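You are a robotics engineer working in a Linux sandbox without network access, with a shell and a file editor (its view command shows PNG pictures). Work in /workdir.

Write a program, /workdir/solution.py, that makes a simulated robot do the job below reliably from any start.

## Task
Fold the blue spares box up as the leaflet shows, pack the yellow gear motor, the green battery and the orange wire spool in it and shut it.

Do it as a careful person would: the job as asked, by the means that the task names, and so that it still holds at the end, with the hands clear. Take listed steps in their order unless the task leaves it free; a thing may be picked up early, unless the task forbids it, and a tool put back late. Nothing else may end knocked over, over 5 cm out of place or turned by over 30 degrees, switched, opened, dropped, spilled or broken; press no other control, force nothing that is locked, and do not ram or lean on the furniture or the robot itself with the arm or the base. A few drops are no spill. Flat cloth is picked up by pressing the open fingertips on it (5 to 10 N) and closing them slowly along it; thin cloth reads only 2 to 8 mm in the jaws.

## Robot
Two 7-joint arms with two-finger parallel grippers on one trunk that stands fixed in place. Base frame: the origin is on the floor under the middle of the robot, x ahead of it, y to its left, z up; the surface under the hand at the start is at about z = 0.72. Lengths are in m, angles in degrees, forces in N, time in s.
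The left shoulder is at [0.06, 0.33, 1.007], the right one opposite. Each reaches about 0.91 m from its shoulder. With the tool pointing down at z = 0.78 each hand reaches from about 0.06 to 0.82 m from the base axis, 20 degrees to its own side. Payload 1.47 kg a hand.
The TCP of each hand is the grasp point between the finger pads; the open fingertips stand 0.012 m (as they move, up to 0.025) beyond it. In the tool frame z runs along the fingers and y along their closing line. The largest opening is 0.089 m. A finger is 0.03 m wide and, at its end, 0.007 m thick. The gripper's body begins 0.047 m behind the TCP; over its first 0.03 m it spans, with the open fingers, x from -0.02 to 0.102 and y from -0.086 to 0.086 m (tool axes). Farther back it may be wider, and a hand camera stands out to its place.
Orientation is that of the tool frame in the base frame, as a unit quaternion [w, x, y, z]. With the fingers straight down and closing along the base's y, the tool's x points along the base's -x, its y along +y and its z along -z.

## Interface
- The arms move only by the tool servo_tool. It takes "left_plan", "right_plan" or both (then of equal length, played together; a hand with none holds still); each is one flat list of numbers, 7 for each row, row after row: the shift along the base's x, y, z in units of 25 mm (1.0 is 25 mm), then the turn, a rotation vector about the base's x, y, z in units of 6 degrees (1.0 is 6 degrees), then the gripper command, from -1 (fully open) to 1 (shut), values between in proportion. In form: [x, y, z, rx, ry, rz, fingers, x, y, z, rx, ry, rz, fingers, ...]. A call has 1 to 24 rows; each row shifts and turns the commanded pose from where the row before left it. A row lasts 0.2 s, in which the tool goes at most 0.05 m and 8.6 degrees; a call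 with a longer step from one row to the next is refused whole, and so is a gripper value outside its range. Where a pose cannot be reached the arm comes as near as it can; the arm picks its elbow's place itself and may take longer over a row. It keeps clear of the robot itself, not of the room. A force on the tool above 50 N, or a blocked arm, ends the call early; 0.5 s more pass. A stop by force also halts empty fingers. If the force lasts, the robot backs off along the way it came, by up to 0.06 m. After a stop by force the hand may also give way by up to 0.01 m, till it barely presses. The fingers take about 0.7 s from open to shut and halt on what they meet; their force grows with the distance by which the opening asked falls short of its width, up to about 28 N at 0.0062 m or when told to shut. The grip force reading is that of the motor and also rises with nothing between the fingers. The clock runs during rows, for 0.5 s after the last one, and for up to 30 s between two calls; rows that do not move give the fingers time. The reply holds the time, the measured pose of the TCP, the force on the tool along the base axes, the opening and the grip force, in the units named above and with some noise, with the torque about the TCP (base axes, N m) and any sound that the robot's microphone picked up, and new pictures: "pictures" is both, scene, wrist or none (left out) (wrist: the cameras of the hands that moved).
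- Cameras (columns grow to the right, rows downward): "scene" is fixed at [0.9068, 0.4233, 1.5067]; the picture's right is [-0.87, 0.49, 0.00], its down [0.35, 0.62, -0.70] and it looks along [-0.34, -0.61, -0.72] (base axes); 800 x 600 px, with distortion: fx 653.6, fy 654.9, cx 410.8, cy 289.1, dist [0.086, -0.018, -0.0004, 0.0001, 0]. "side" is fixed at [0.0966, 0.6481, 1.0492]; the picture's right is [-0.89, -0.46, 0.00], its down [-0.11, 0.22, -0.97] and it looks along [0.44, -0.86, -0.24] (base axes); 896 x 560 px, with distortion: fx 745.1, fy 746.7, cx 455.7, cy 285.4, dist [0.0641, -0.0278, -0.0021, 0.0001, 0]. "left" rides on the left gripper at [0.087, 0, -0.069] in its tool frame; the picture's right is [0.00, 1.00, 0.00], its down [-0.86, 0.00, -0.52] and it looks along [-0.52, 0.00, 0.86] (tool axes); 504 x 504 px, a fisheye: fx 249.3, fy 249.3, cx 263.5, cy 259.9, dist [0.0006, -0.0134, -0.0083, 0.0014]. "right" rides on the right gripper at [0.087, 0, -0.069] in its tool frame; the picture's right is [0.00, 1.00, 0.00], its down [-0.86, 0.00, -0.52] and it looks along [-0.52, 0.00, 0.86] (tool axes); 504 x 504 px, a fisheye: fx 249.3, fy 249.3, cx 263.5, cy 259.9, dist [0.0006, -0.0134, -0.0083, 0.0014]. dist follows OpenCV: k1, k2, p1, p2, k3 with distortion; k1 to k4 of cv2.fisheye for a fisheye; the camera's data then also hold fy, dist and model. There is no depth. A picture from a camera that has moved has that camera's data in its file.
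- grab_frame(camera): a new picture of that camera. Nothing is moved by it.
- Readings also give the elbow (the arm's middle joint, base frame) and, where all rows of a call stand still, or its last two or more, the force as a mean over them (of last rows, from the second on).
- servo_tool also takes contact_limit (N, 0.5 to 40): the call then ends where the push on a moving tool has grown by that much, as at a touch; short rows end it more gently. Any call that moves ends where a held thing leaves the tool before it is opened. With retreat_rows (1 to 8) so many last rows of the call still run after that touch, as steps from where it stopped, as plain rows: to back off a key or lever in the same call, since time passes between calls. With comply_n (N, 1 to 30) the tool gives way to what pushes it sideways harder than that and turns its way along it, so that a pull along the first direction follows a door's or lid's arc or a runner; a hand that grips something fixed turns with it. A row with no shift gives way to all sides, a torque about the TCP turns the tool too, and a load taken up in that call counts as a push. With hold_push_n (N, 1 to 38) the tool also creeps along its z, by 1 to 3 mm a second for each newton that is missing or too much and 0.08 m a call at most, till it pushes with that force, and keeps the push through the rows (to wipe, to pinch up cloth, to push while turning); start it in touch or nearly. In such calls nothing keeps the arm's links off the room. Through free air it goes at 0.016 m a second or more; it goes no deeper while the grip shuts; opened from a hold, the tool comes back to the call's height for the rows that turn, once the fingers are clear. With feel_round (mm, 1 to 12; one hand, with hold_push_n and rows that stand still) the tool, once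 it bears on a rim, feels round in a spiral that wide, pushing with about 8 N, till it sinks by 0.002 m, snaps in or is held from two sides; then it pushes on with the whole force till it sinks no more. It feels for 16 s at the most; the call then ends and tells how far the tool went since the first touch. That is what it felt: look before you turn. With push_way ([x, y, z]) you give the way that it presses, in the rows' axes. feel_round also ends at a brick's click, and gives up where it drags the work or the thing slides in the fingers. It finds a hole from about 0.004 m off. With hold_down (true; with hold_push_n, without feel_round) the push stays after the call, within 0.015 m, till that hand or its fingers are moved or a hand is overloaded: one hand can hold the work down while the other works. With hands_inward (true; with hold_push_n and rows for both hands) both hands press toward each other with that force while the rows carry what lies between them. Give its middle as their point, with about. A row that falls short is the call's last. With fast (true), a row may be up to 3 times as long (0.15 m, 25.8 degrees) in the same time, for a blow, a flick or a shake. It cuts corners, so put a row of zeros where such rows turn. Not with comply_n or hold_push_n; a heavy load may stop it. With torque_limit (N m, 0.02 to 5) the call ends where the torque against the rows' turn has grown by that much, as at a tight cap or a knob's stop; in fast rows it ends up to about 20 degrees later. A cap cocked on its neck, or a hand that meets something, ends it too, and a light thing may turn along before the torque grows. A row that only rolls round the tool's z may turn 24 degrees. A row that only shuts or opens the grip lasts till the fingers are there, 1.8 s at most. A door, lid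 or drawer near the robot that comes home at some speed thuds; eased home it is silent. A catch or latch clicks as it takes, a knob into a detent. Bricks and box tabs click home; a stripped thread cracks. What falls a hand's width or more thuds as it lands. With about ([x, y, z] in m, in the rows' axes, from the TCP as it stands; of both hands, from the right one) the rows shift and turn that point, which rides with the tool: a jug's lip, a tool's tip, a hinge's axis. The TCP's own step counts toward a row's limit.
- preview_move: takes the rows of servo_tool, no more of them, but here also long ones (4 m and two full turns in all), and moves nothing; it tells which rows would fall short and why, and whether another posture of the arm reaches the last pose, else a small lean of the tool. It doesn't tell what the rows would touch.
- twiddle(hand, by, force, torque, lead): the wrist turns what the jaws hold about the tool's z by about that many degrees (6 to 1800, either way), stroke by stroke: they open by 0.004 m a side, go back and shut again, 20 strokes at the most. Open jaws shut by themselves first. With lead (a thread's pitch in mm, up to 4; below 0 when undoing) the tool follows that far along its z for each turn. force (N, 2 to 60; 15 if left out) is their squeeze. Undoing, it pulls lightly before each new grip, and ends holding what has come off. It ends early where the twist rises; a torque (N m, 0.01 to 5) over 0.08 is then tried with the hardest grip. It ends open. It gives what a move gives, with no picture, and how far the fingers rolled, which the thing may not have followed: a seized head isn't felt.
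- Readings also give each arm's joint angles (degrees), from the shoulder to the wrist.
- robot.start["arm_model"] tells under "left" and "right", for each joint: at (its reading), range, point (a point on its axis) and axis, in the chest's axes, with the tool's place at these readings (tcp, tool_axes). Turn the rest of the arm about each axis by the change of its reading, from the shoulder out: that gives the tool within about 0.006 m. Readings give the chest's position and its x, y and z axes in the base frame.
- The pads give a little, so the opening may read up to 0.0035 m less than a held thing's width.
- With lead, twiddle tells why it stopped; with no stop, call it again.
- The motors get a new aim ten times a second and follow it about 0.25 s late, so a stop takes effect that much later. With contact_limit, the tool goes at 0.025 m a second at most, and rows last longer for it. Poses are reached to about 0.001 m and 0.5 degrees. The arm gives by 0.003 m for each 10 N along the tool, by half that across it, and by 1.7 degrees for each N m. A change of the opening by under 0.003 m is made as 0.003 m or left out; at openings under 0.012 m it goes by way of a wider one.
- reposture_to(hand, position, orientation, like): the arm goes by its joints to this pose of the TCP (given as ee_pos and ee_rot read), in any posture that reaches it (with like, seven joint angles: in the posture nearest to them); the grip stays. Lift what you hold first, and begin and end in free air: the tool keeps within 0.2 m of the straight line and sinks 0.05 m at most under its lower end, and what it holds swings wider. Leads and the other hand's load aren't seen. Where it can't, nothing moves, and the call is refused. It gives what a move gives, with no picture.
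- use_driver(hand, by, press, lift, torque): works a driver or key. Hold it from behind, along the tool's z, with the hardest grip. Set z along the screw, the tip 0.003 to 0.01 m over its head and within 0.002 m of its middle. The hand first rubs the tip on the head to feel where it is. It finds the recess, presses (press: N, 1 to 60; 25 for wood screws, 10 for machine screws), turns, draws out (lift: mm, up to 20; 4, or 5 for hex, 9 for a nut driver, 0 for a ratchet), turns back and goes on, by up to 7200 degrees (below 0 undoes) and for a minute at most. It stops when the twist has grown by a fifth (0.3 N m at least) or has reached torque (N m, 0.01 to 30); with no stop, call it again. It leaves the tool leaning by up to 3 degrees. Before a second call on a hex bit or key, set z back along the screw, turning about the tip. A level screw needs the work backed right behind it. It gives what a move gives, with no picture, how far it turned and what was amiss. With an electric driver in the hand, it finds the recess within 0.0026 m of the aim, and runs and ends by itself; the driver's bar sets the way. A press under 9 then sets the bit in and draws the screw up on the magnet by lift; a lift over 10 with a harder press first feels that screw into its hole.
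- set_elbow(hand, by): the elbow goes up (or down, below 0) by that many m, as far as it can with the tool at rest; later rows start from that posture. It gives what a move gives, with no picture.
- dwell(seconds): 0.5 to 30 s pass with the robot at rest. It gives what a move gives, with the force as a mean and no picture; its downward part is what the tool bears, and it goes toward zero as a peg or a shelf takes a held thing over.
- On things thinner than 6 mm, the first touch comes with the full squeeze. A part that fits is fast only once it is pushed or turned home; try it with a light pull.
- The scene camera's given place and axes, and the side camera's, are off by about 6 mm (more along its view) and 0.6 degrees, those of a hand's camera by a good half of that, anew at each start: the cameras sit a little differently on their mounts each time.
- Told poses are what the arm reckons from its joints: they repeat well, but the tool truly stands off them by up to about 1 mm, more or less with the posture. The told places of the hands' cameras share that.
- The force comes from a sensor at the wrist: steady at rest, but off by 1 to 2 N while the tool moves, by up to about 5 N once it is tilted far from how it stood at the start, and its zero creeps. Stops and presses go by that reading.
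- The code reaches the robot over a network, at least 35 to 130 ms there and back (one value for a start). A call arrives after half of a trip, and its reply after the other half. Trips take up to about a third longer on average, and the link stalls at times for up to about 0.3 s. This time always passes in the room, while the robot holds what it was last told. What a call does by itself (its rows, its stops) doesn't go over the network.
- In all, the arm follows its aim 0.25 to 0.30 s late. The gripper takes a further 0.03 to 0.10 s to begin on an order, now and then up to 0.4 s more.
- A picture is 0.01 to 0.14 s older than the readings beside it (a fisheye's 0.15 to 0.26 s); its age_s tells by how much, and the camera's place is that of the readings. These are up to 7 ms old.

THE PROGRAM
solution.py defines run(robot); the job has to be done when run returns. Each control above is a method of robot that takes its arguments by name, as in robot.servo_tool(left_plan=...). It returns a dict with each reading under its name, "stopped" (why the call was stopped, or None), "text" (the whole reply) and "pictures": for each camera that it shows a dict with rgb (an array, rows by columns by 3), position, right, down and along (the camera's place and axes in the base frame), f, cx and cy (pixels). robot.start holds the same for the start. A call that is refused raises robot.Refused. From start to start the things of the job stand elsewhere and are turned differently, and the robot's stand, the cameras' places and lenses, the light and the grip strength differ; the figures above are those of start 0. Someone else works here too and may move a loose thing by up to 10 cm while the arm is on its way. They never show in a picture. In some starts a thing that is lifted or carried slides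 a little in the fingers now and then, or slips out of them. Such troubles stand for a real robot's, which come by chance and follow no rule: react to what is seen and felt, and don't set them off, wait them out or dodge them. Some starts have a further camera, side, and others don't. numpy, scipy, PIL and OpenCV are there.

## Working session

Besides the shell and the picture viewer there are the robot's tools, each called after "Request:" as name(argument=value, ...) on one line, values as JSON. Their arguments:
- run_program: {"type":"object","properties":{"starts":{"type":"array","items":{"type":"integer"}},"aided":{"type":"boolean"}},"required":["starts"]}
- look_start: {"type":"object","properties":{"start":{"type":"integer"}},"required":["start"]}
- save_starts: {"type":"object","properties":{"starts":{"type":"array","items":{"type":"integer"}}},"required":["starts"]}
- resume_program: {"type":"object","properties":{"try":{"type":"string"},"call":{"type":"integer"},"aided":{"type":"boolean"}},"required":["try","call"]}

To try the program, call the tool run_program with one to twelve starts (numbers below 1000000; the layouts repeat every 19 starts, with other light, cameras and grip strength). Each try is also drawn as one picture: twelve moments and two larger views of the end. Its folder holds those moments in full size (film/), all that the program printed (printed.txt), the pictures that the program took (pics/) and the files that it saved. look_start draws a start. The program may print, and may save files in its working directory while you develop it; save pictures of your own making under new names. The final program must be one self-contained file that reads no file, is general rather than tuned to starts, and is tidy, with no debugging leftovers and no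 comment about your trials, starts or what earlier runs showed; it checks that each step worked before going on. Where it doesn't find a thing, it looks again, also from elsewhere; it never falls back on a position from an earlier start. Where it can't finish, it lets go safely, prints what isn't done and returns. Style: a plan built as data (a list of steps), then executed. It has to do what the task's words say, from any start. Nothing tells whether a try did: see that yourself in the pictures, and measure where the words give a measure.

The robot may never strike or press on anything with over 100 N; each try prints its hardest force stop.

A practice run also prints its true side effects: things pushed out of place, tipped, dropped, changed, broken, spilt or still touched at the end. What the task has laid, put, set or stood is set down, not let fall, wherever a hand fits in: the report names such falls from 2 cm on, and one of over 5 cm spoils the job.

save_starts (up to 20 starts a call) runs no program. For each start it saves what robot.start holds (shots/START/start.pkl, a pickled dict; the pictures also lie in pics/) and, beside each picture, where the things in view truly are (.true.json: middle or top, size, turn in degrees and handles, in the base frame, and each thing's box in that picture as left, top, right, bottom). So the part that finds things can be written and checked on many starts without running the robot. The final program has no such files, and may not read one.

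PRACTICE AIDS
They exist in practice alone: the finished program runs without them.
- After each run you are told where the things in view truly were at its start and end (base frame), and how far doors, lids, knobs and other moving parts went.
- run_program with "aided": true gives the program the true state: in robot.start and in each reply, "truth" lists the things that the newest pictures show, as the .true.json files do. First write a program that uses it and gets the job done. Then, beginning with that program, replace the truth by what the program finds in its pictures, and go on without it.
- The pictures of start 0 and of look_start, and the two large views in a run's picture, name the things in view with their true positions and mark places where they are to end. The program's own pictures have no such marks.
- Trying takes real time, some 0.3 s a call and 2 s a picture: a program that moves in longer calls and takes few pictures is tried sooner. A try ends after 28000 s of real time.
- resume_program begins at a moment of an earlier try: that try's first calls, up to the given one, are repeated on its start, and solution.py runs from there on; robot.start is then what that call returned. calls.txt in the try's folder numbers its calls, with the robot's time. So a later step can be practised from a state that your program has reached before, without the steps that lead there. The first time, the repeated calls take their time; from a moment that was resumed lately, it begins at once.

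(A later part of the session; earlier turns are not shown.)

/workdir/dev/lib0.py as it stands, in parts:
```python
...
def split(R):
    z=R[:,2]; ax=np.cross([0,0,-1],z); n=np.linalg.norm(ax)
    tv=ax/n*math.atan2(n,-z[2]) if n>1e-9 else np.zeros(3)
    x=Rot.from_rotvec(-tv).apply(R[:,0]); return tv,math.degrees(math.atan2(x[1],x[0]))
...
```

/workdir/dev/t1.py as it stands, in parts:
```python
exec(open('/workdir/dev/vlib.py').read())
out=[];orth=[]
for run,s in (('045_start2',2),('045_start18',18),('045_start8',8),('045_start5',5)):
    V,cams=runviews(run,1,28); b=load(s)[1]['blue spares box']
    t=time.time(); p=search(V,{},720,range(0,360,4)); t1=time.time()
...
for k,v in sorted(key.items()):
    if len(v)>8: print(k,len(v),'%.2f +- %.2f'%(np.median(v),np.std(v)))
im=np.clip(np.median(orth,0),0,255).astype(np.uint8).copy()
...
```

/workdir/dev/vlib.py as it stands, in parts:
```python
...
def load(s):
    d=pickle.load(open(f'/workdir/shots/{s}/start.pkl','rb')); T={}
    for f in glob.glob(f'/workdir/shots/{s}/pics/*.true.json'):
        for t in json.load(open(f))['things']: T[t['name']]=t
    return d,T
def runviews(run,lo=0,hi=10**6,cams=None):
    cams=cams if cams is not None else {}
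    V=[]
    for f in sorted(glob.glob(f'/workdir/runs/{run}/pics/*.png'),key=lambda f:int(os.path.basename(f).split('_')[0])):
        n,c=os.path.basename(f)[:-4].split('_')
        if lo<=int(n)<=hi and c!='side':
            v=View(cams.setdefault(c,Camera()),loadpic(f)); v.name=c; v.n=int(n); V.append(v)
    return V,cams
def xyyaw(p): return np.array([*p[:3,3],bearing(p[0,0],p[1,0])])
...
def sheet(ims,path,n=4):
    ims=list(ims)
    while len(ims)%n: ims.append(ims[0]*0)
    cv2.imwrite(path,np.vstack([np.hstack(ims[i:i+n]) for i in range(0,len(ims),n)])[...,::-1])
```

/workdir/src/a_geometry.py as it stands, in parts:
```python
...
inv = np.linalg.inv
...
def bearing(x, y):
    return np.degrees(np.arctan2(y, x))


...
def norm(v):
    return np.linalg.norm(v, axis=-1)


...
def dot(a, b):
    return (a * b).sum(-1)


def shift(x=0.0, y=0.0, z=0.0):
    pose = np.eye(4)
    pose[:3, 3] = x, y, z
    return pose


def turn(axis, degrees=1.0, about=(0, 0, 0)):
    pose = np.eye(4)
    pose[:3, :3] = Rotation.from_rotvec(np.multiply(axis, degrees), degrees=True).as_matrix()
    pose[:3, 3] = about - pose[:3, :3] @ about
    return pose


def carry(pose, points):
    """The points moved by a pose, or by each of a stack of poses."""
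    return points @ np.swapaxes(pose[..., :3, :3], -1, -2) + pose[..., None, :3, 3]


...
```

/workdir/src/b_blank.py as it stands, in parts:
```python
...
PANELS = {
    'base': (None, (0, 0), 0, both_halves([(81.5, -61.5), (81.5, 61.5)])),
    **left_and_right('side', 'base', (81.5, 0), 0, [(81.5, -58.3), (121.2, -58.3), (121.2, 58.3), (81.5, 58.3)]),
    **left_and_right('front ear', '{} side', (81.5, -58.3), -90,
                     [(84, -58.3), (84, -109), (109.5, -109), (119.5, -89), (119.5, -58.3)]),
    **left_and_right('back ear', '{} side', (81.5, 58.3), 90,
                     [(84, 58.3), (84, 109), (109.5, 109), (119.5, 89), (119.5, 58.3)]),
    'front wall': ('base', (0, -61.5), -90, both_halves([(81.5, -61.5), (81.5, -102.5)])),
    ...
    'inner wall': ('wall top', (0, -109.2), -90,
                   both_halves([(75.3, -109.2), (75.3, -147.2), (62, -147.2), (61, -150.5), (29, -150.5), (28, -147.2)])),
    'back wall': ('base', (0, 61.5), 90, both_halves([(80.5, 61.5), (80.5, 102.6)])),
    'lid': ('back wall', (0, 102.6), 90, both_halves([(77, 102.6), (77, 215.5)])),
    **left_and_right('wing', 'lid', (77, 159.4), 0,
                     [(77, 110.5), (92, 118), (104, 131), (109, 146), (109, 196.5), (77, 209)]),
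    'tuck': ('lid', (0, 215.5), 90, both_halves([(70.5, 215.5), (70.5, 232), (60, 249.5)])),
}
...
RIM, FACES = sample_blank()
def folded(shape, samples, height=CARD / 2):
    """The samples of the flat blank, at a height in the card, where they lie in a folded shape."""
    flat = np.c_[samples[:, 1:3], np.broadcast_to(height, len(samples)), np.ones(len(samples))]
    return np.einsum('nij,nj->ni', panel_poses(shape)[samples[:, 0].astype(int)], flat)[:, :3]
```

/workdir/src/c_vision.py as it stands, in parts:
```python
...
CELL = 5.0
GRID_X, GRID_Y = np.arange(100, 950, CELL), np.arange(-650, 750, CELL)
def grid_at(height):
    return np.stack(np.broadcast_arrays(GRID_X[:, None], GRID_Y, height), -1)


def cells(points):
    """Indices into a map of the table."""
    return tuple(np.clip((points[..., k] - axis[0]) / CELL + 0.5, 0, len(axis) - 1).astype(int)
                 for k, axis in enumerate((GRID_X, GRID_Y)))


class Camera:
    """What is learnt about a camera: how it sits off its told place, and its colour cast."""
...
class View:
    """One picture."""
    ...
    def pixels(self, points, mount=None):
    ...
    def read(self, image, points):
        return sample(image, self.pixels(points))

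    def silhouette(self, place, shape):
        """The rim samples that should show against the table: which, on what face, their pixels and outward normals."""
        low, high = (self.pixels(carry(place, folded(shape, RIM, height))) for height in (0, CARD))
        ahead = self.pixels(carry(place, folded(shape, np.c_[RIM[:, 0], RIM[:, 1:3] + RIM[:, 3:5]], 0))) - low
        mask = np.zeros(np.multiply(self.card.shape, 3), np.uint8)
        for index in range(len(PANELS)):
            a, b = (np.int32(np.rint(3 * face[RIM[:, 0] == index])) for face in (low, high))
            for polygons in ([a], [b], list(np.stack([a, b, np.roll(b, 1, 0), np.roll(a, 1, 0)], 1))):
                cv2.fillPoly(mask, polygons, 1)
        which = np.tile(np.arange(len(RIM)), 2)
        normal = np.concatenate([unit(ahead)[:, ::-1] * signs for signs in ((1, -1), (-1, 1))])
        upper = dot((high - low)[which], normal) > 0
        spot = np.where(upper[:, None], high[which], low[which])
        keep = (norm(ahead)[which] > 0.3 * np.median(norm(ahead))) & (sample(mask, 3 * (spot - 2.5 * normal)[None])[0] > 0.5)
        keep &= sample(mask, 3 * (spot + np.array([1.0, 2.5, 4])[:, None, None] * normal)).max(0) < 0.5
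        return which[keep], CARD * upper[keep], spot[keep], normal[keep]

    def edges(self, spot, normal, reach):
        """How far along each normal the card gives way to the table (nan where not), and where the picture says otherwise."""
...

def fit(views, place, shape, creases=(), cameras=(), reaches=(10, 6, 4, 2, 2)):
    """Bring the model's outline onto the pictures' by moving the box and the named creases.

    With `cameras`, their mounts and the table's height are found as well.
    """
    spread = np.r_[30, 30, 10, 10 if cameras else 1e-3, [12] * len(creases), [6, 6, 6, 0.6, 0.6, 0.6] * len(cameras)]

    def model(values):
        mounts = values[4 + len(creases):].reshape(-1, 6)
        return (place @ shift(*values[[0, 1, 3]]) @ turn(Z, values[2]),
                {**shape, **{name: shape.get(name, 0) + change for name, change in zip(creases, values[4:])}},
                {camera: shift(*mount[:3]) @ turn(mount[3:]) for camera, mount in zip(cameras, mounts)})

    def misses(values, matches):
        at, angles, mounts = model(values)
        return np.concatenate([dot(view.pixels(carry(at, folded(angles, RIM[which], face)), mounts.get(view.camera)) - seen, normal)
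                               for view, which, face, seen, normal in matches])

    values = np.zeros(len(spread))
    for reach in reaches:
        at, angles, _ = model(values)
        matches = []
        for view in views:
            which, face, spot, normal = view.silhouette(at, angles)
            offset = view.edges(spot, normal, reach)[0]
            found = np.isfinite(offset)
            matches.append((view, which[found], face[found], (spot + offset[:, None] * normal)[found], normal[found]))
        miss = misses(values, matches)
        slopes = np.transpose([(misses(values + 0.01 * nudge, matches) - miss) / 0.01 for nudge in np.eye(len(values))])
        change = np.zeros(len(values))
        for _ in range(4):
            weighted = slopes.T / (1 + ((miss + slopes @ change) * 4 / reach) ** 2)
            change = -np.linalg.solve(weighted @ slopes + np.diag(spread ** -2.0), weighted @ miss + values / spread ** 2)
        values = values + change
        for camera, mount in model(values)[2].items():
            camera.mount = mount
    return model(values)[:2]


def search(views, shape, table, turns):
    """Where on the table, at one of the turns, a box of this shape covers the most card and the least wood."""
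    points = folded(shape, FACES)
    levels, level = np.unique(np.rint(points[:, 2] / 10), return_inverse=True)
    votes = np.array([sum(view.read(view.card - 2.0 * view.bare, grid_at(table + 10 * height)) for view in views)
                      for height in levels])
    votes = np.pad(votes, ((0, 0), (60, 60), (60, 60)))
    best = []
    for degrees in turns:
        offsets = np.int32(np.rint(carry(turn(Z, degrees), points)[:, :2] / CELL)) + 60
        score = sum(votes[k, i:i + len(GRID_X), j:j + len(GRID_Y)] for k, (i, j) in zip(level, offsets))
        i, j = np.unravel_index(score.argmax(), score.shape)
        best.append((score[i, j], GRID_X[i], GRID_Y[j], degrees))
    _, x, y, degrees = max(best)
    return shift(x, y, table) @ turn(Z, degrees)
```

View /workdir/pics/ortho.png

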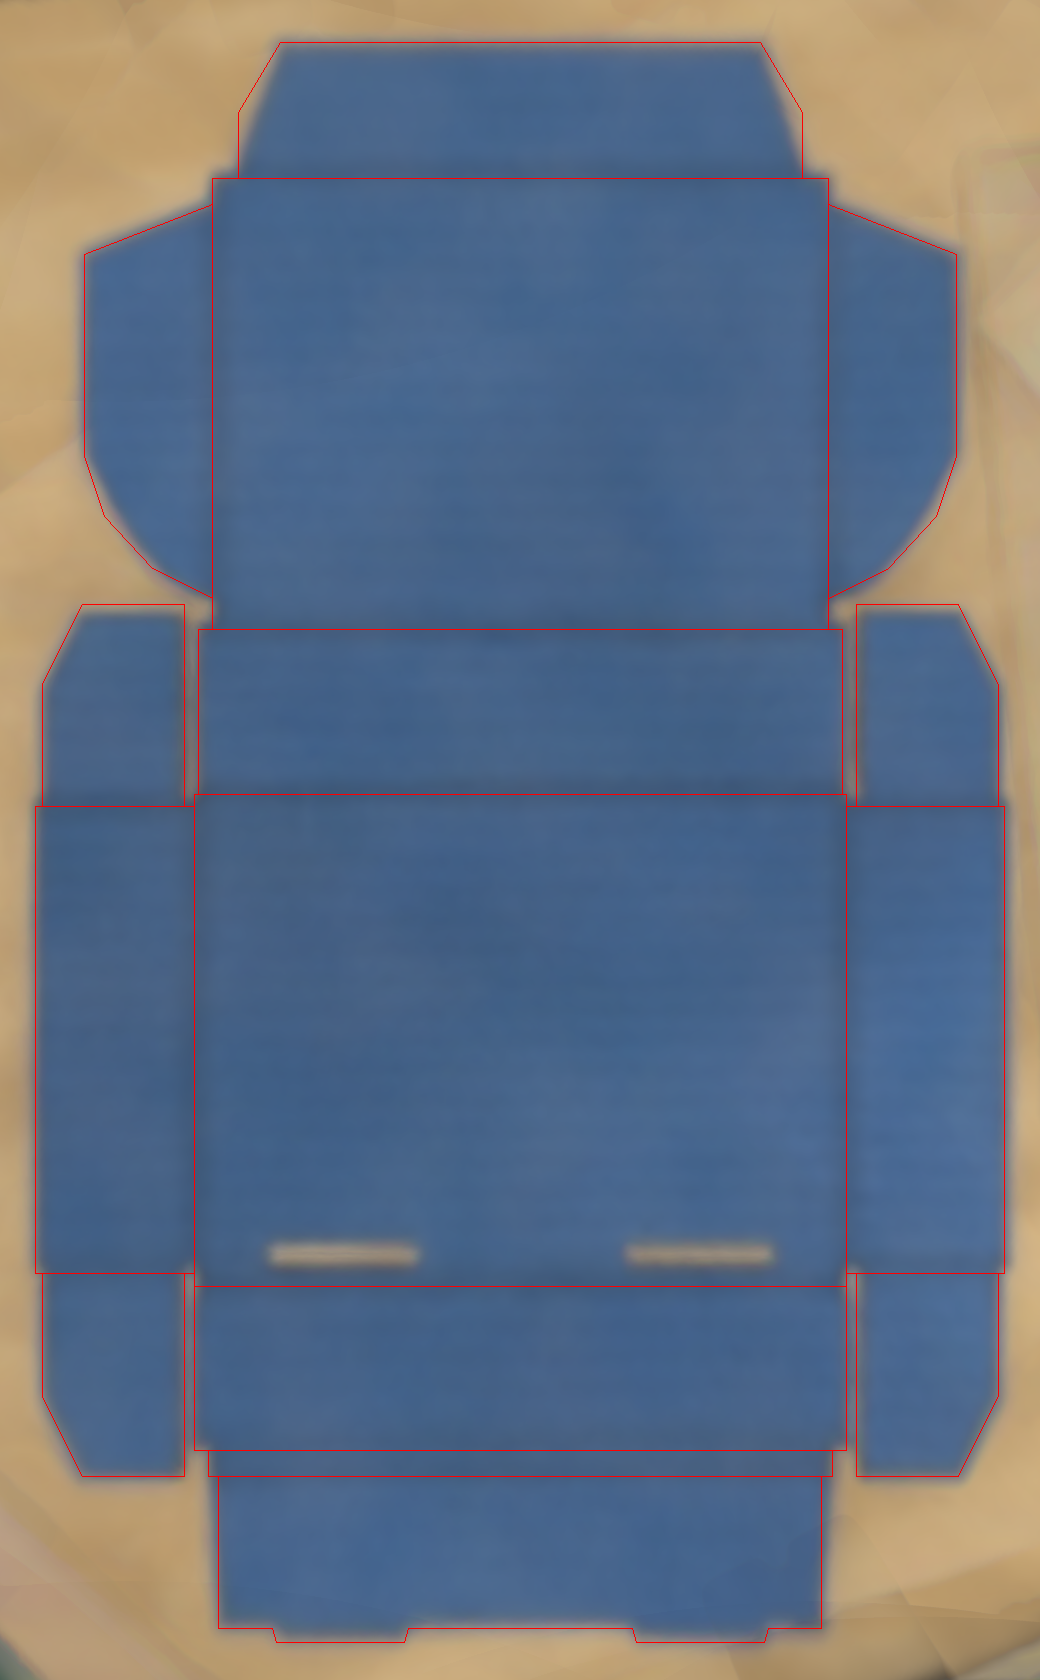

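```bash
cd /workdir && python3 - <<'E'
import re
s=open('src/b_blank.py').read()
s=s.replace("[(84, -58.3), (84, -109), (109.5, -109), (119.5, -89), (119.5, -58.3)]","[(84.5, -58.3), (84.5, -108.5), (109.7, -108.5), (119.5, -88.5), (119.5, -58.3)]")
s=s.replace("[(84, 58.3), (84, 109), (109.5, 109), (119.5, 89), (119.5, 58.3)]","[(84.5, 58.3), (84.5, 108.5), (109.7, 108.5), (119.5, 88.5), (119.5, 58.3)]")
s=s.replace("[(75.3, -109.2), (75.3, -147.2), (62, -147.2), (61, -150.5), (29, -150.5), (28, -147.2)]","[(77.7, -109.2), (75.5, -145.7), (62, -145.7), (60, -148.5), (30, -148.5), (28, -145.7)]")
s=s.replace("[(70.5, 215.5), (70.5, 232), (60, 249.5)]","[(70.5, 215.5), (59.5, 250)]")
s=s.replace("[(77, 110.5), (92, 118), (104, 131), (109, 146), (109, 196.5), (77, 209)]","[(77, 110.5), (91, 118), (102, 131), (109, 148), (109, 198), (77, 211)]")
s=s.replace("121.2","121.5")
open('src/b_blank.py','w').write(s)
E
cat > dev/t2.py <<'E'
exec(open('/workdir/dev/vlib.py').read())
out=[]
for run,s in (('045_start2',2),('045_start18',18),('045_start8',8),('045_start5',5)):
    V,cams=runviews(run,1,28); b=load(s)[1]['blue spares box']
    p=shift(b['centre'][0]*1000,b['centre'][1]*1000,720.2)@turn(Z,b['yaw'])
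    q,_=fit(V,p,{},cameras=list(cams.values()),reaches=(12,8,5,3,2,2)); print(run,'fit-true',xyyaw(inv(p)@q))
    for v in V[1:]:
        c=Camera(); v.camera=c
        for it in range(6):
            w,f,sp,n=v.silhouette(p,{}); off,ag=v.edges(sp,n,(12,8,4,2,2,2)[it]); ok=np.isfinite(off); P=carry(p,folded({},RIM[w],f))[ok]; seen=(sp+off[:,None]*n)[ok]
            r=lambda x:dot(v.pixels(P,c.mount@shift(*x[:3])@turn(x[3:]))-seen,n[ok])
            r0=r(np.zeros(6)); J=np.transpose([(r(e*0.01)-r0)/0.01 for e in np.eye(6)]); W=1/(1+(r0/(3 if it<2 else 0.6))**2)
            x=-np.linalg.solve((J.T*W)@J,(J.T*W)@r0); c.mount=c.mount@shift(*x[:3])@turn(x[3:])
        print('   ',v.name,c.mount[:3,3],Rotation.from_matrix(c.mount[:3,:3]).as_rotvec(degrees=True),'rms %.2f'%r0.std(),v.lens['age_s'])
        qq=v.pixels(carry(p,folded({},np.c_[RIM[w,0],RIM[w,1:3]+RIM[w][:,[4,3]]*[1,-1]],f))); k=dot(qq-sp,n)
        out.append(np.c_[w,off/np.abs(k),np.abs(k)])
o=np.vstack(out); o=o[np.isfinite(o[:,1])&(o[:,2]>0.5)]
names=list(PANELS); key={}
for w,d,k in o:
    r=RIM[int(w)]; nm=names[int(r[0])].replace('left ','').replace('right ','')
    key.setdefault((nm,float(round(abs(r[3]),2)),float(round(abs(r[1]*r[4]-r[2]*r[3]),0))),[]).append(d)
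for k,v in sorted(key.items()):
    if len(v)>20: print(k,len(v),'%.2f +- %.2f'%(np.median(v),np.std(v)))
E
python3 dev/t2.py
```

```text
045_start2 fit-true [-0.51 -1.16 -0.8   0.03]
    left [ 6.05 -0.83 12.22] [ 0.72 -0.56 -0.25] rms 0.28 0.214
    left [ 3.51 -4.38  9.2 ] [ 0.37 -0.4  -0.34] rms 0.31 0.212
    left [ 2.04 -2.71  9.32] [ 0.49 -0.13 -0.26] rms 0.34 0.206
    left [-0.91 -3.12  9.35] [ 0.43  0.14 -0.08] rms 0.35 0.21
    right [-1.6  -1.1   4.25] [ 0.08  0.17 -0.87] rms 0.24 0.228
    right [-3.26  3.    4.44] [ 0.09  0.35 -0.75] rms 0.34 0.206
    right [-4.25 -0.51  2.79] [ 0.09  0.3  -0.83] rms 0.32 0.204
    right [ 1.97 -1.39  2.37] [-0.14  0.   -1.07] rms 0.31 0.228
045_start18 fit-true [ 1.08 -1.68 -0.97 -0.58]
    left [-3.77  2.57 -0.12] [0.3  0.15 0.36] rms 0.27 0.216
    left [-3.82  0.85  0.77] [-0.1   0.54  0.34] rms 0.32 0.22
    left [-7.19 -1.16 -0.6 ] [0.12 0.2  0.21] rms 0.33 0.216
    left [-1.34 -0.41 -1.69] [0.32 0.24 0.25] rms 0.28 0.206
    right [-0.29  1.39  0.36] [ 0.07 -0.07 -0.15] rms 0.24 0.207
    right [-1.91  3.03 -0.13] [ 0.01  0.02 -0.11] rms 0.25 0.203
    right [-2.16 -0.27 -1.88] [-0.25  0.32 -0.08] rms 0.22 0.205
    right [-0.48  1.42 -0.23] [-0.3   0.16 -0.07] rms 0.23 0.221
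045_start8 fit-true [-0.2  -1.56  1.96 -0.25]
    left [3.07 1.74 0.52] [ 0.33  0.15 -0.18] rms 0.25 0.19
    left [ 4.05 -0.36  0.51] [-0.05  0.32 -0.19] rms 0.31 0.197
    left [ 0.25 -2.33 -0.75] [ 0.07  0.59 -0.04] rms 0.34 0.186
    left [ 6.26 -2.54 -1.08] [-0.03  0.38 -0.21] rms 0.30 0.211
    right [2.03 2.27 4.24] [-0.31 -0.08 -0.49] rms 0.24 0.185
    right [-0.74  0.37  3.85] [-0.17  0.07 -0.42] rms 0.30 0.177
    right [ 1.99 -0.17  3.46] [-0.47  0.03 -0.56] rms 0.31 0.195
    right [0.25 0.21 4.71] [-0.48 -0.1  -0.6 ] rms 0.35 0.179
045_start5 fit-true [-0.3   0.52  2.22 -1.21]
    left [-0.62  0.94  4.24] [0.12 0.37 0.35] rms 0.23 0.183
    left [ 0.78 -0.11  5.27] [0.17 0.37 0.44] rms 0.27 0.16
    left [-0.36 -3.43  4.42] [-0.45  0.26  0.05] rms 0.33 0.187
    left [ 2.04 -0.99  4.54] [ 0.22 -0.04  0.38] rms 0.32 0.16
    right [-2.35  3.94  3.03] [-0.01  0.25  0.21] rms 0.23 0.222
    right [-3.87  2.18  2.03] [0.07 0.31 0.3 ] rms 0.34 0.22
    right [0.13 1.82 2.64] [-0.13  0.11  0.03] rms 0.29 0.216
    right [-1.58  1.97  2.8 ] [-0.3  -0.05  0.07] rms 0.29 0.193
('back ear', 0.0, 119.0) 350 0.21 +- 0.43
('back ear', 0.44, 146.0) 245 0.16 +- 0.20
('back ear', 1.0, 108.0) 295 -0.16 +- 0.23
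('front ear', 0.0, 119.0) 385 0.22 +- 0.14
('front ear', 0.44, 146.0) 274 0.23 +- 0.22
('front ear', 1.0, 108.0) 291 -0.07 +- 0.28
('inner wall', 0.06, 84.0) 396 -0.03 +- 0.26
('inner wall', 0.58, 62.0) 46 0.20 +- 0.20
('inner wall', 0.58, 135.0) 41 -0.27 +- 0.20
('inner wall', 1.0, 146.0) 459 -0.28 +- 0.28
('inner wall', 1.0, 148.0) 351 -0.19 +- 0.23
('lid', 0.0, 77.0) 48 0.26 +- 0.22
('lid', 1.0, 215.0) 39 1.78 +- 0.29
('side', 0.0, 121.0) 1298 0.13 +- 0.21
('tuck', 0.3, 133.0) 357 1.08 +- 0.59
('tuck', 1.0, 250.0) 468 -0.40 +- 0.29
('wall top', 0.0, 78.0) 64 -0.17 +- 0.15
('wing', 0.0, 109.0) 466 0.09 +- 0.19
('wing', 0.38, 44.0) 207 -0.24 +- 0.45
('wing', 0.65, 7.0) 210 -0.37 +- 0.38
('wing', 0.88, 61.0) 118 0.27 +- 0.32
('wing', 0.93, 224.0) 293 -0.23 +- 0.32
```

```bash
cd /workdir && cat >> dev/vlib.py <<'E'
MID={'front wall':(0,-82.1),'wall top':(0,-105.9),'inner wall':(0,-129),'back wall':(0,82),'lid':(0,159),'lid flap':(0,232.5)}
PIV={'front wall':(0,-61.5),'wall top':(0,-102.5),'inner wall':(0,-109.3),'back wall':(0,61.5),'lid':(0,102.6),'lid flap':(0,215.5)}
for sd,sg in (('left',-1),('right',1)):
    PIV.update({sd+' side':(81.5*sg,0),sd+' front ear':(102.6*sg,-58.3),sd+' back ear':(102.6*sg,58.3),sd+' lid wing':(77*sg,159.4)})
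def truepose(s):
    T=load(s)[1]; A=[(0,0)]; B=[T['blue spares box']['centre'][:2]]
    for k,v in PIV.items():
        if 'blue spares box '+k in T: A.append(v); B.append(T['blue spares box '+k]['pivot'][:2])
    A=np.array(A,float); B=np.array(B)*1000; a=A-A.mean(0); b=B-B.mean(0)
    yaw=bearing((a*b).sum(),(a[:,0]*b[:,1]-a[:,1]*b[:,0]).sum()); R=turn(Z,yaw)
    return shift(*(B.mean(0)-R[:2,:2]@A.mean(0)),720.0)@R
E
sed -i 's/(70.5, 215.5), (59.5, 250)/(71.5, 215.5), (60.5, 249.7)/; s/(77, 102.6), (77, 215.5)/(77, 102.6), (77, 217)/' src/b_blank.py
cat > dev/t3.py <<'E'
exec(open('/workdir/dev/vlib.py').read())
for run,s in (('045_start2',2),('045_start18',18),('045_start8',8),('045_start5',5)):
    V,cams=runviews(run,1,28); p=truepose(s); print(run,xyyaw(p))
    q,_=fit(V,p,{},cameras=list(cams.values()),reaches=(12,8,5,3,2,2)); print(run,'fit-true',xyyaw(inv(p)@q))
    print('   single',*[ (xyyaw(inv(q)@fit([v],q,{},reaches=(3,2))[0]))[[0,1,3]] for v in V])
E
python3 dev/t3.py; python3 - <<'E'
exec(open('/workdir/dev/vlib.py').read())
# lens constancy and told mount
for s in (0,1,2,19,20):
    d,T=load(s); print([ (round(d['pictures'][c]['f'],1),round(d['pictures'][c]['cx'],1),round(d['pictures'][c]['cy'],1)) for c in('left','right')])
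E
```

```text
045_start2 [482.03 107.71 720.    53.79]
045_start2 fit-true [-0.2  -0.86 -0.64  0.25]
   single [-0.01 -0.   -0.02] [ 0.   -0.5  -0.09] [ 1.04  0.85 -0.18] [ 0.64  1.21 -0.23] [ 0.72  0.59 -0.18] [-0.04  0.02  0.26] [-0.99 -0.67  0.2 ] [-0.79 -0.58  0.18] [-0.9  -0.5   0.08]
045_start18 [394.35 275.93 720.   -44.38]
045_start18 fit-true [ 0.78 -1.98 -0.89 -0.2 ]
   single [0.01 0.01 0.01] [-0.05 -0.09  0.15] [ 0.13 -0.42 -0.07] [ 0.2  -2.12 -0.  ] [-0.03 -0.91  0.01] [0.14 1.35 0.01] [-0.06  0.61  0.05] [-0.16  0.42 -0.07] [-0.05  1.04  0.01]
045_start8 [362.7   38.05 720.   -92.15]
045_start8 fit-true [-0.19 -1.19  2.28 -0.07]
   single [ 0.01 -0.    0.01] [ 0.03 -0.34 -0.  ] [ 0.49 -0.27 -0.05] [ 0.86 -0.36 -0.02] [ 0.53 -1.08 -0.11] [0.1  0.18 0.19] [-0.8   0.66  0.17] [-0.77  0.39  0.03] [-1.26  0.86  0.06]
045_start5 [ 507.98  160.07  720.   -106.8 ]
045_start5 fit-true [-0.21  0.6   2.46 -1.41]
   single [ 0.08 -0.02  0.07] [ 0.17 -0.19 -0.12] [0.26 0.42 0.06] [ 0.49  0.23 -0.23] [0.47 0.08 0.21] [ 0.12 -0.3  -0.18] [-0.1  -0.28  0.04] [-0.86 -0.43 -0.1 ] [-1.02  0.12 -0.05]
[(249.3, 263.5, 259.9), (249.3, 263.5, 259.9)]
[(249.3, 263.5, 259.9), (249.3, 263.5, 259.9)]
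[(249.3, 263.5, 259.9), (249.3, 263.5, 259.9)]
[(249.3, 263.5, 259.9), (249.3, 263.5, 259.9)]
[(249.3, 263.5, 259.9), (249.3, 263.5, 259.9)]
```

```bash
cd /workdir && cat > dev/t4.py <<'E'
exec(open('/workdir/dev/vlib.py').read())
ims=[]
for run,s in (('045_start2',2),('045_start18',18),('045_start8',8),('045_start5',5)):
    V,cams=runviews(run,1,28); p=truepose(s)
    G=grid_at(720); W=0;L=0; C=[]
    for v in V:
        r,g,b=np.moveaxis(v.rgb,-1,0); wood=v.bare&(g>0.785*r)&(g<0.9*r); lit=(v.rgb.max(-1)>45)
        if v.name!='scene': lit[430:]=False
        W=W+v.read(wood&lit,G); L=L+v.read(lit,G); C.append(np.where(v.read(lit,G)[...,None]>0.99,v.read(v.rgb,G),np.nan))
    f=lambda a:cv2.resize(np.uint8(np.clip(np.nan_to_num(a),0,255))[::-1,::-1],None,fx=2,fy=2,interpolation=cv2.INTER_NEAREST)
    ims+=[f(np.nanmedian(C,0)),f(np.dstack([W/(L+.01)*255]*3)),f(np.dstack([np.minimum(W,3)*85]*3))]
sheet(ims,'/workdir/pics/t.png',3)
E
python3 dev/t4.py 2>/dev/null
```

```text
(no output)
```

View /workdir/pics/t.png

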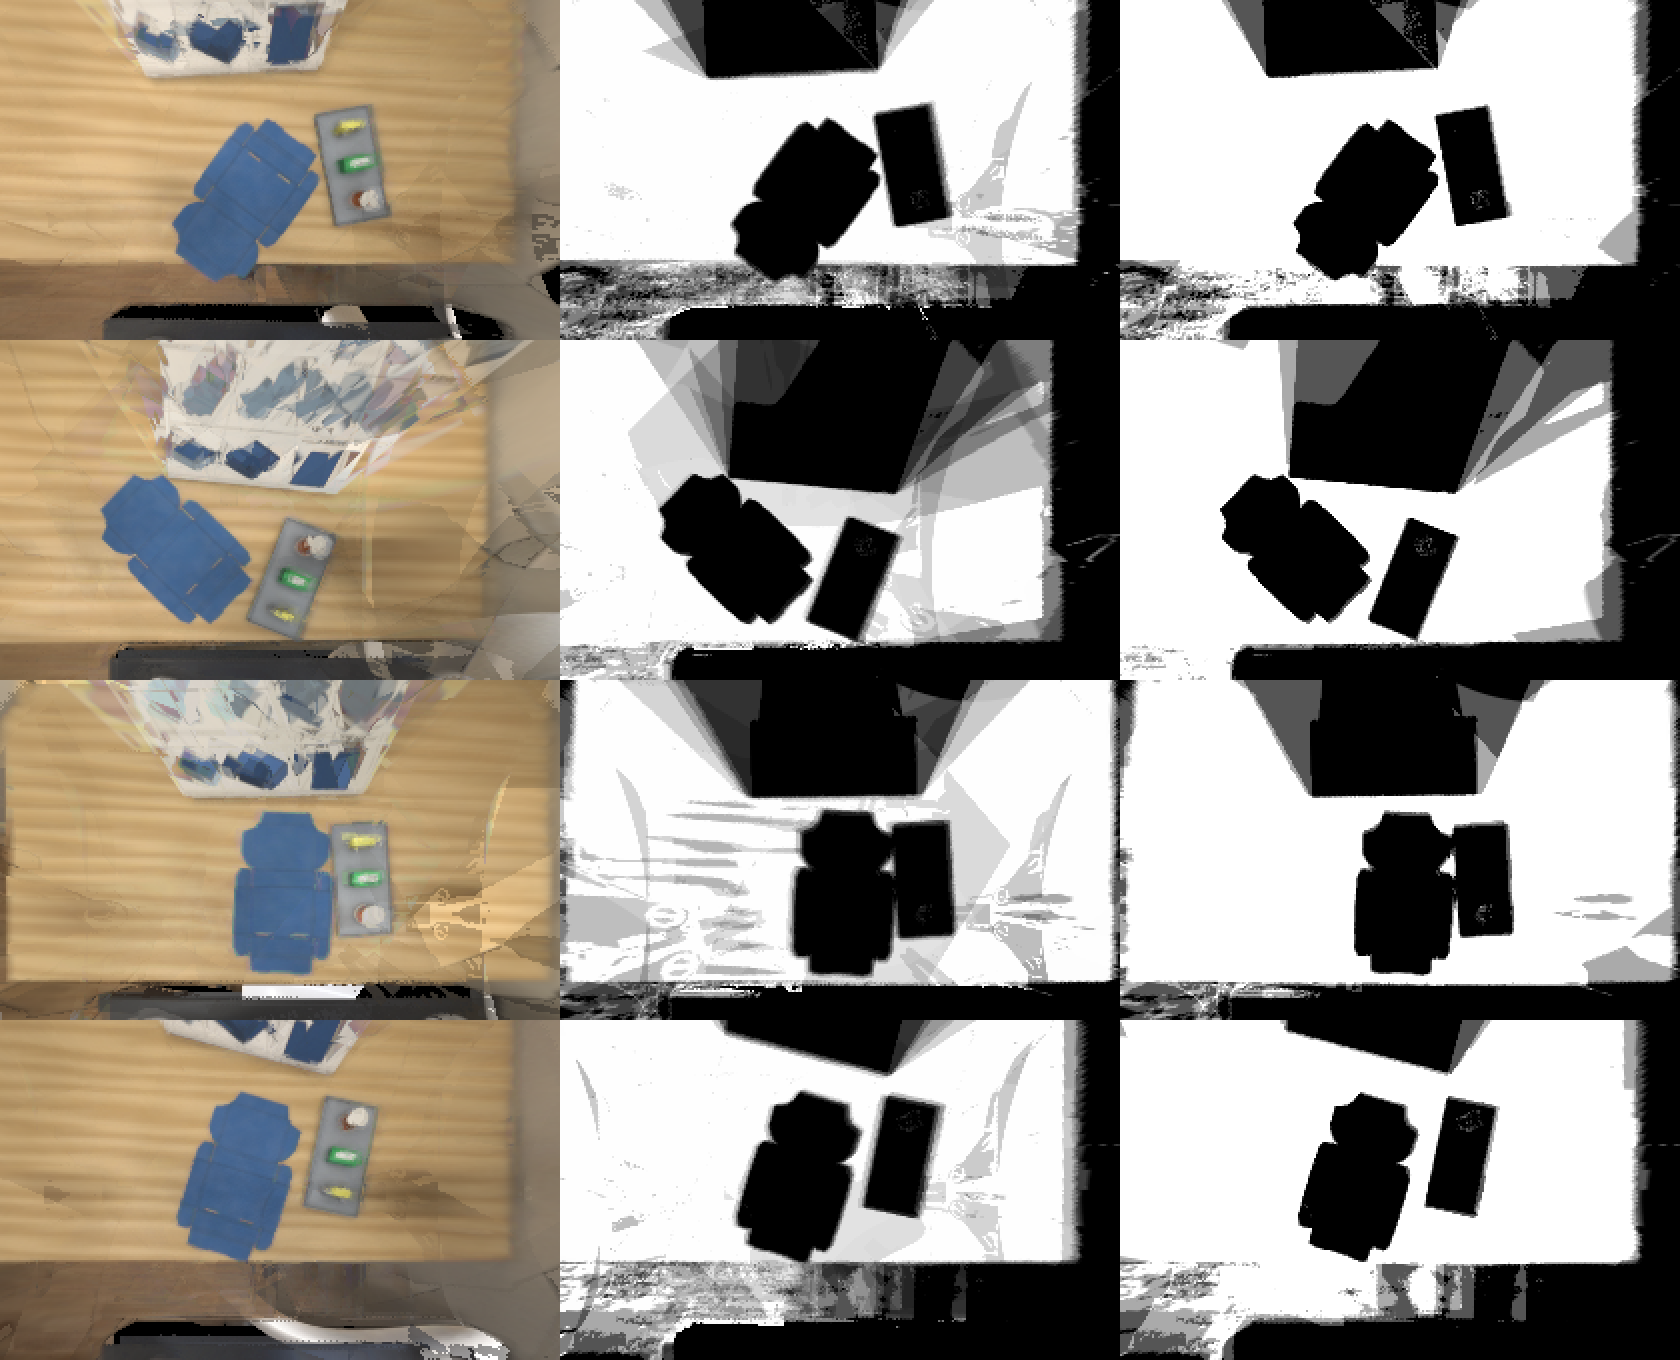

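```bash
cd /workdir && cat > dev/t5.py <<'E'
exec(open('/workdir/dev/vlib.py').read())
ims=[]
for s in (2,26,28,36,46,56):
    d,T=load(s); v=View(Camera(),d['pictures']['right'])
    for n in ('yellow gear motor','green battery','orange wire spool'):
        t=T[n]; xs=np.arange(-50,50,1/3); G=np.stack(np.broadcast_arrays(xs,-xs[:,None],t['foot_top_z'][1]*1000),-1)
        P=carry(shift(t['centre'][0]*1000,t['centre'][1]*1000)@turn(Z,t['yaw']),G)
        im=np.uint8(np.clip(v.read(v.rgb,P),0,255)); w,h=np.array(t['size'][:2])*1500
        cv2.rectangle(im,(int(150-w),int(150-h)),(int(150+w),int(150+h)),(255,0,0),1); ims.append(im)
        if s in(2,28): print(n,[np.round(im[150+dy,150+dx]) for dx,dy in((0,0),(0,-50),(0,60),(70,40),(-140,-140))])
sheet(ims,'/workdir/pics/t.png',6)
E
python3 dev/t5.py
```

```text
yellow gear motor [array([252, 242, 116], dtype=uint8), array([199, 193, 131], dtype=uint8), array([255, 248, 119], dtype=uint8), array([106, 102,  62], dtype=uint8), array([227, 192, 133], dtype=uint8)]
green battery [array([229, 225, 209], dtype=uint8), array([ 97, 170, 109], dtype=uint8), array([146, 148, 145], dtype=uint8), array([116, 151, 120], dtype=uint8), array([143, 144, 141], dtype=uint8)]
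orange wire spool [array([179, 171, 151], dtype=uint8), array([174, 165, 145], dtype=uint8), array([191, 183, 166], dtype=uint8), array([132, 131, 125], dtype=uint8), array([93, 92, 88], dtype=uint8)]
yellow gear motor [array([255, 255, 121], dtype=uint8), array([246, 239, 153], dtype=uint8), array([255, 255, 151], dtype=uint8), array([151, 151, 143], dtype=uint8), array([204, 173, 124], dtype=uint8)]
green battery [array([246, 240, 215], dtype=uint8), array([ 73, 123,  76], dtype=uint8), array([118, 132, 115], dtype=uint8), array([103, 170, 108], dtype=uint8), array([159, 159, 152], dtype=uint8)]
orange wire spool [array([230, 220, 190], dtype=uint8), array([230, 219, 190], dtype=uint8), array([233, 221, 192], dtype=uint8), array([93, 56, 36], dtype=uint8), array([195, 159, 103], dtype=uint8)]
```

View /workdir/pics/t.png

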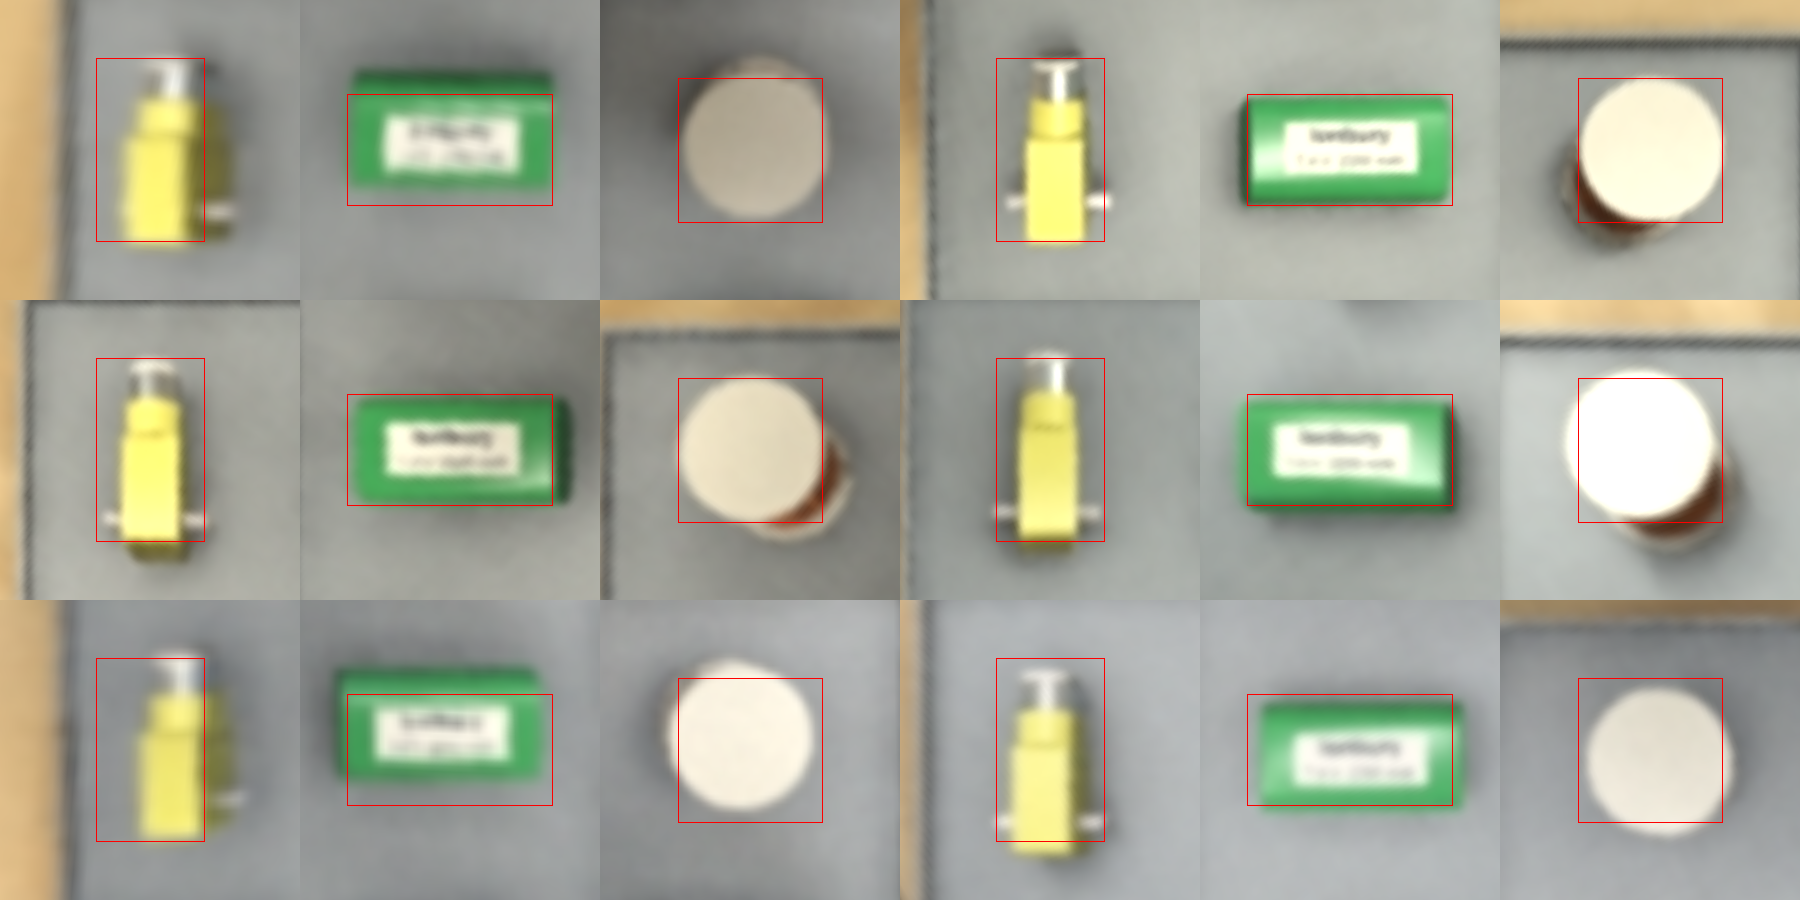

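```bash
cd /workdir && python3 - <<'E'
s=open('src/c_vision.py').read()
# per-view drift in the calibration
old=s[s.index('def fit(views'):s.index('def search(')]
new='''def fit(views, place, shape, creases=(), cameras=(), reaches=(10, 6, 4, 2, 2)):
    """Bring the model's outline onto the pictures' by moving the box and the named creases.

    With `cameras`, their mounts and the table's height are found as well.
    """
    spread = np.r_[30, 30, 10, 10 if cameras else 1e-3, [12] * len(creases),
                   [4, 4, 4, 0.4, 0.4, 0.4] * len(cameras), [0.7] * 3 * len(views) * bool(cameras)]

    def model(values):
        own, angles, mounts, drifts = np.split(values, np.cumsum([4, len(creases), 6 * len(cameras)]))
        return (place @ shift(*own[[0, 1, 3]]) @ turn(Z, own[2]),
                {**shape, **{name: shape.get(name, 0) + change for name, change in zip(creases, angles)}},
                {camera: shift(*mount[:3]) @ turn(mount[3:]) for camera, mount in zip(cameras, mounts.reshape(-1, 6))},
                dict(zip(views, drifts.reshape(-1, 3))))

    def misses(values, matches):
        at, angles, mounts, drifts = model(values)
        faces = carry(at, np.array([folded(angles, RIM, height) for height in (0, CARD)]))
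        return np.concatenate([dot(view.pixels(faces[face, which] + drifts.get(view, 0), mounts.get(view.camera)) - seen, normal)
                               for view, which, face, seen, normal in matches])

    values = np.zeros(len(spread))
    for reach in reaches:
        matches = []
        for view in views:
            which, face, spot, normal = view.silhouette(*model(values)[:2])
            offset = view.edges(spot, normal, reach)[0]
            found = np.isfinite(offset)
            matches.append((view, which[found], face[found], (spot + offset[:, None] * normal)[found], normal[found]))
        miss = misses(values, matches)
        slopes = np.transpose([(misses(values + 0.01 * nudge, matches) - miss) / 0.01 for nudge in np.eye(len(values))])
        change = np.zeros(len(values))
        for _ in range(4):
            weighted = slopes.T / (1 + ((miss + slopes @ change) * 4 / reach) ** 2)
            change = -np.linalg.solve(weighted @ slopes + np.diag(spread ** -2.0), weighted @ miss + values / spread ** 2)
        values = values + change
        for camera, mount in model(values)[2].items():
            camera.mount = mount
    return model(values)[:2]


'''
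s=s.replace(old,new).replace("return which[keep], CARD * upper[keep], spot[keep], normal[keep]","return which[keep], upper[keep].astype(int), spot[keep], normal[keep]")
s+='''

def yellow(red, green, blue):
    return (green > 0.9 * red) & (green < 1.12 * red) & (blue < 0.63 * green) & (green > 60)


def green(red, green, blue):
    return (green > 1.25 * red) & (green > 1.2 * blue) & (green > 40)


def orange(red, green, blue):
    return (green < 0.66 * red) & (blue < 0.55 * red) & (red > 50)


# For each part: its colour, its length and its height.
PARTS = {'yellow gear motor': (yellow, 61, 22), 'green battery': (green, 68, 19), 'orange wire spool': (orange, 48, 28)}


def spot_part(views, name, table, within):
    """Roughly where on the map's cells `within` a part's colour shows, or None."""
    colour, _, height = PARTS[name]
    grid = grid_at(table + 4 + height / 2)
    votes = sum(np.minimum(ndimage.gaussian_filter(view.read(colour(*np.moveaxis(view.rgb, -1, 0)), grid), 3), 0.25)
                for view in views) * within
    if votes.max() < 0.04:
        return None
    peaks, _ = ndimage.label(votes > 0.7 * votes.max())
    return grid[peaks == peaks.flat[votes.argmax()]].mean(0) * (1, 1, 0) + table * Z


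class Room:
    """What stands on the table beside the box: the tray, the leaflet that leans away behind it, and the table's edges."""

    LOW, LEVEL = 36, 10

    def __init__(self, views, place):
        self.table = place[2, 3]
        grid = grid_at(self.table)
        wood = seen = shine = 0
        for view in views:
            red, green, _ = np.moveaxis(view.rgb, -1, 0)
            lit = view.rgb.max(-1) > 45
            lit[430:] &= view.lens['model'] != 'fisheye'
            plain = lit & view.bare & (green > 0.78 * red) & (green < 0.92 * red)
            wood, seen, shine = (total + view.read(image, grid) for total, image in ((wood, plain), (seen, lit), (shine, plain * red)))
        rise = np.diff(ndimage.gaussian_filter1d(np.percentile(shine / (seen + 0.01), 60, axis=1), 1), prepend=0)
        self.edge = GRID_X[np.argmax(rise * (GRID_X < place[0, 3]) * (GRID_X > 150))]
        blank = np.zeros(grid.shape[:2], bool)
        blank[cells(carry(place, folded({}, np.r_[RIM[:, :3], FACES])))] = True
        blank = ndimage.binary_dilation(ndimage.binary_closing(blank, iterations=3), iterations=1)
        taken = ndimage.binary_opening((wood < 0.4 * seen + 0.01) & ~blank, iterations=2, border_value=1) | (grid[..., 0] < self.edge)
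        sides = GRID_Y[np.mean(taken[GRID_X > self.edge], 0) < 0.85][[0, -1]]
        self.top = (grid[..., 0] > self.edge) & (GRID_Y > sides[0] + 20) & (GRID_Y < sides[1] - 20)
        self.parts = {name: spot_part(views, name, self.table, self.top & (grid[..., 0] < 800)) for name in PARTS}
        tray = np.any([norm(grid - at) < 100 for at in self.parts.values() if at is not None] + [~self.top], 0)
        tall = ndimage.binary_opening(taken & ~tray, iterations=3, border_value=1)
        foot = np.where(tall.any(0), GRID_X[tall.argmax(0)], np.inf)
        foot = ndimage.grey_erosion(np.minimum(foot, 2000), structure=-0.4 * CELL * np.abs(np.arange(-16, 17)))
        height = np.clip(1.4 * (grid[..., 0] - foot) + self.LEVEL, 0, 330) * tall
        solid = height[..., None] > self.LEVEL * np.arange(45)
        self.to_tall = ndimage.distance_transform_edt(~solid, (CELL, CELL, self.LEVEL)) if solid.any() else solid + 999.0
        self.to_low = CELL * (ndimage.distance_transform_edt(~taken) - ndimage.distance_transform_edt(taken))
        self.to_things = CELL * ndimage.distance_transform_edt(~(taken & self.top | (grid[..., 0] < 185)))

    def clearance(self, points, low=None):
        """How far the points are from the leaflet, and from the low things of the distance map `low`."""
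        height = points[..., 2] - self.table
        tall = self.to_tall[(*cells(points), np.clip(height / self.LEVEL + 0.5, 0, 44).astype(int))]
        return tall if low is None else np.minimum(tall, np.maximum(low[cells(points)], height - self.LOW))
'''
open('src/c_vision.py','w').write(s)
E
sed -i 's/RIM\[w,1:3\]+RIM\[w\]\[:,\[4,3\]\]\*\[1,-1\]\],f)/RIM[w,1:3]+RIM[w][:,[4,3]]*[1,-1]],3*f)/' dev/t1.py dev/t2.py
cat > dev/t6.py <<'E'
exec(open('/workdir/dev/vlib.py').read())
ims=[]
for run,s in (('045_start2',2),('045_start18',18),('045_start8',8),('045_start5',5)):
    V,cams=runviews(run,1,28); p=truepose(s); t=time.time()
    q,_=fit(V,p,{},cameras=list(cams.values()),reaches=(12,8,5,3,2,2)); print(run,'fit-true',xyyaw(inv(p)@q),time.time()-t); t=time.time()
    R=Room(V,q); print(R.edge,time.time()-t,[ (k[0],np.round(v[:2]-np.array(load(s)[1][k]['centre'][:2])*1000)) for k,v in R.parts.items()])
    f=lambda a:cv2.resize(np.uint8(np.clip(np.nan_to_num(a),0,255))[::-1,::-1],None,fx=2,fy=2,interpolation=cv2.INTER_NEAREST)
    ims+=[f(np.dstack([R.to_low*4,R.to_things*4,R.top*255])),f(np.dstack([(R.to_tall==0).sum(-1)*7,R.to_tall[...,0]*2,R.to_tall[...,15]*2]))]
sheet(ims,'/workdir/pics/t.png',2)
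E
python3 dev/t6.py
```

```text
045_start2 fit-true [-0.67 -0.94  0.29 -0.15] 0.7868635654449463
295.0 0.6066608428955078 [('y', array([-2.,  6.])), ('g', array([-3.,  2.])), ('o', array([-3., 20.]))]
045_start18 fit-true [ 0.74 -2.09 -0.11  0.09] 0.7682089805603027
195.0 0.5632383823394775 [('y', array([ -4., -13.])), ('g', array([0., 1.])), ('o', array([-1., 19.]))]
045_start8 fit-true [-0.3  -1.24  2.52 -0.11] 0.7682771682739258
195.0 0.6168920993804932 [('y', array([ 0., 11.])), ('g', array([-1.,  2.])), ('o', array([ 3., 20.]))]
045_start5 fit-true [ 0.18 -0.14  2.31 -0.32] 0.8226563930511475
345.0 0.5511434078216553 [('y', array([ -1., -13.])), ('g', array([-1.,  1.])), ('o', array([-6., 16.]))]
```

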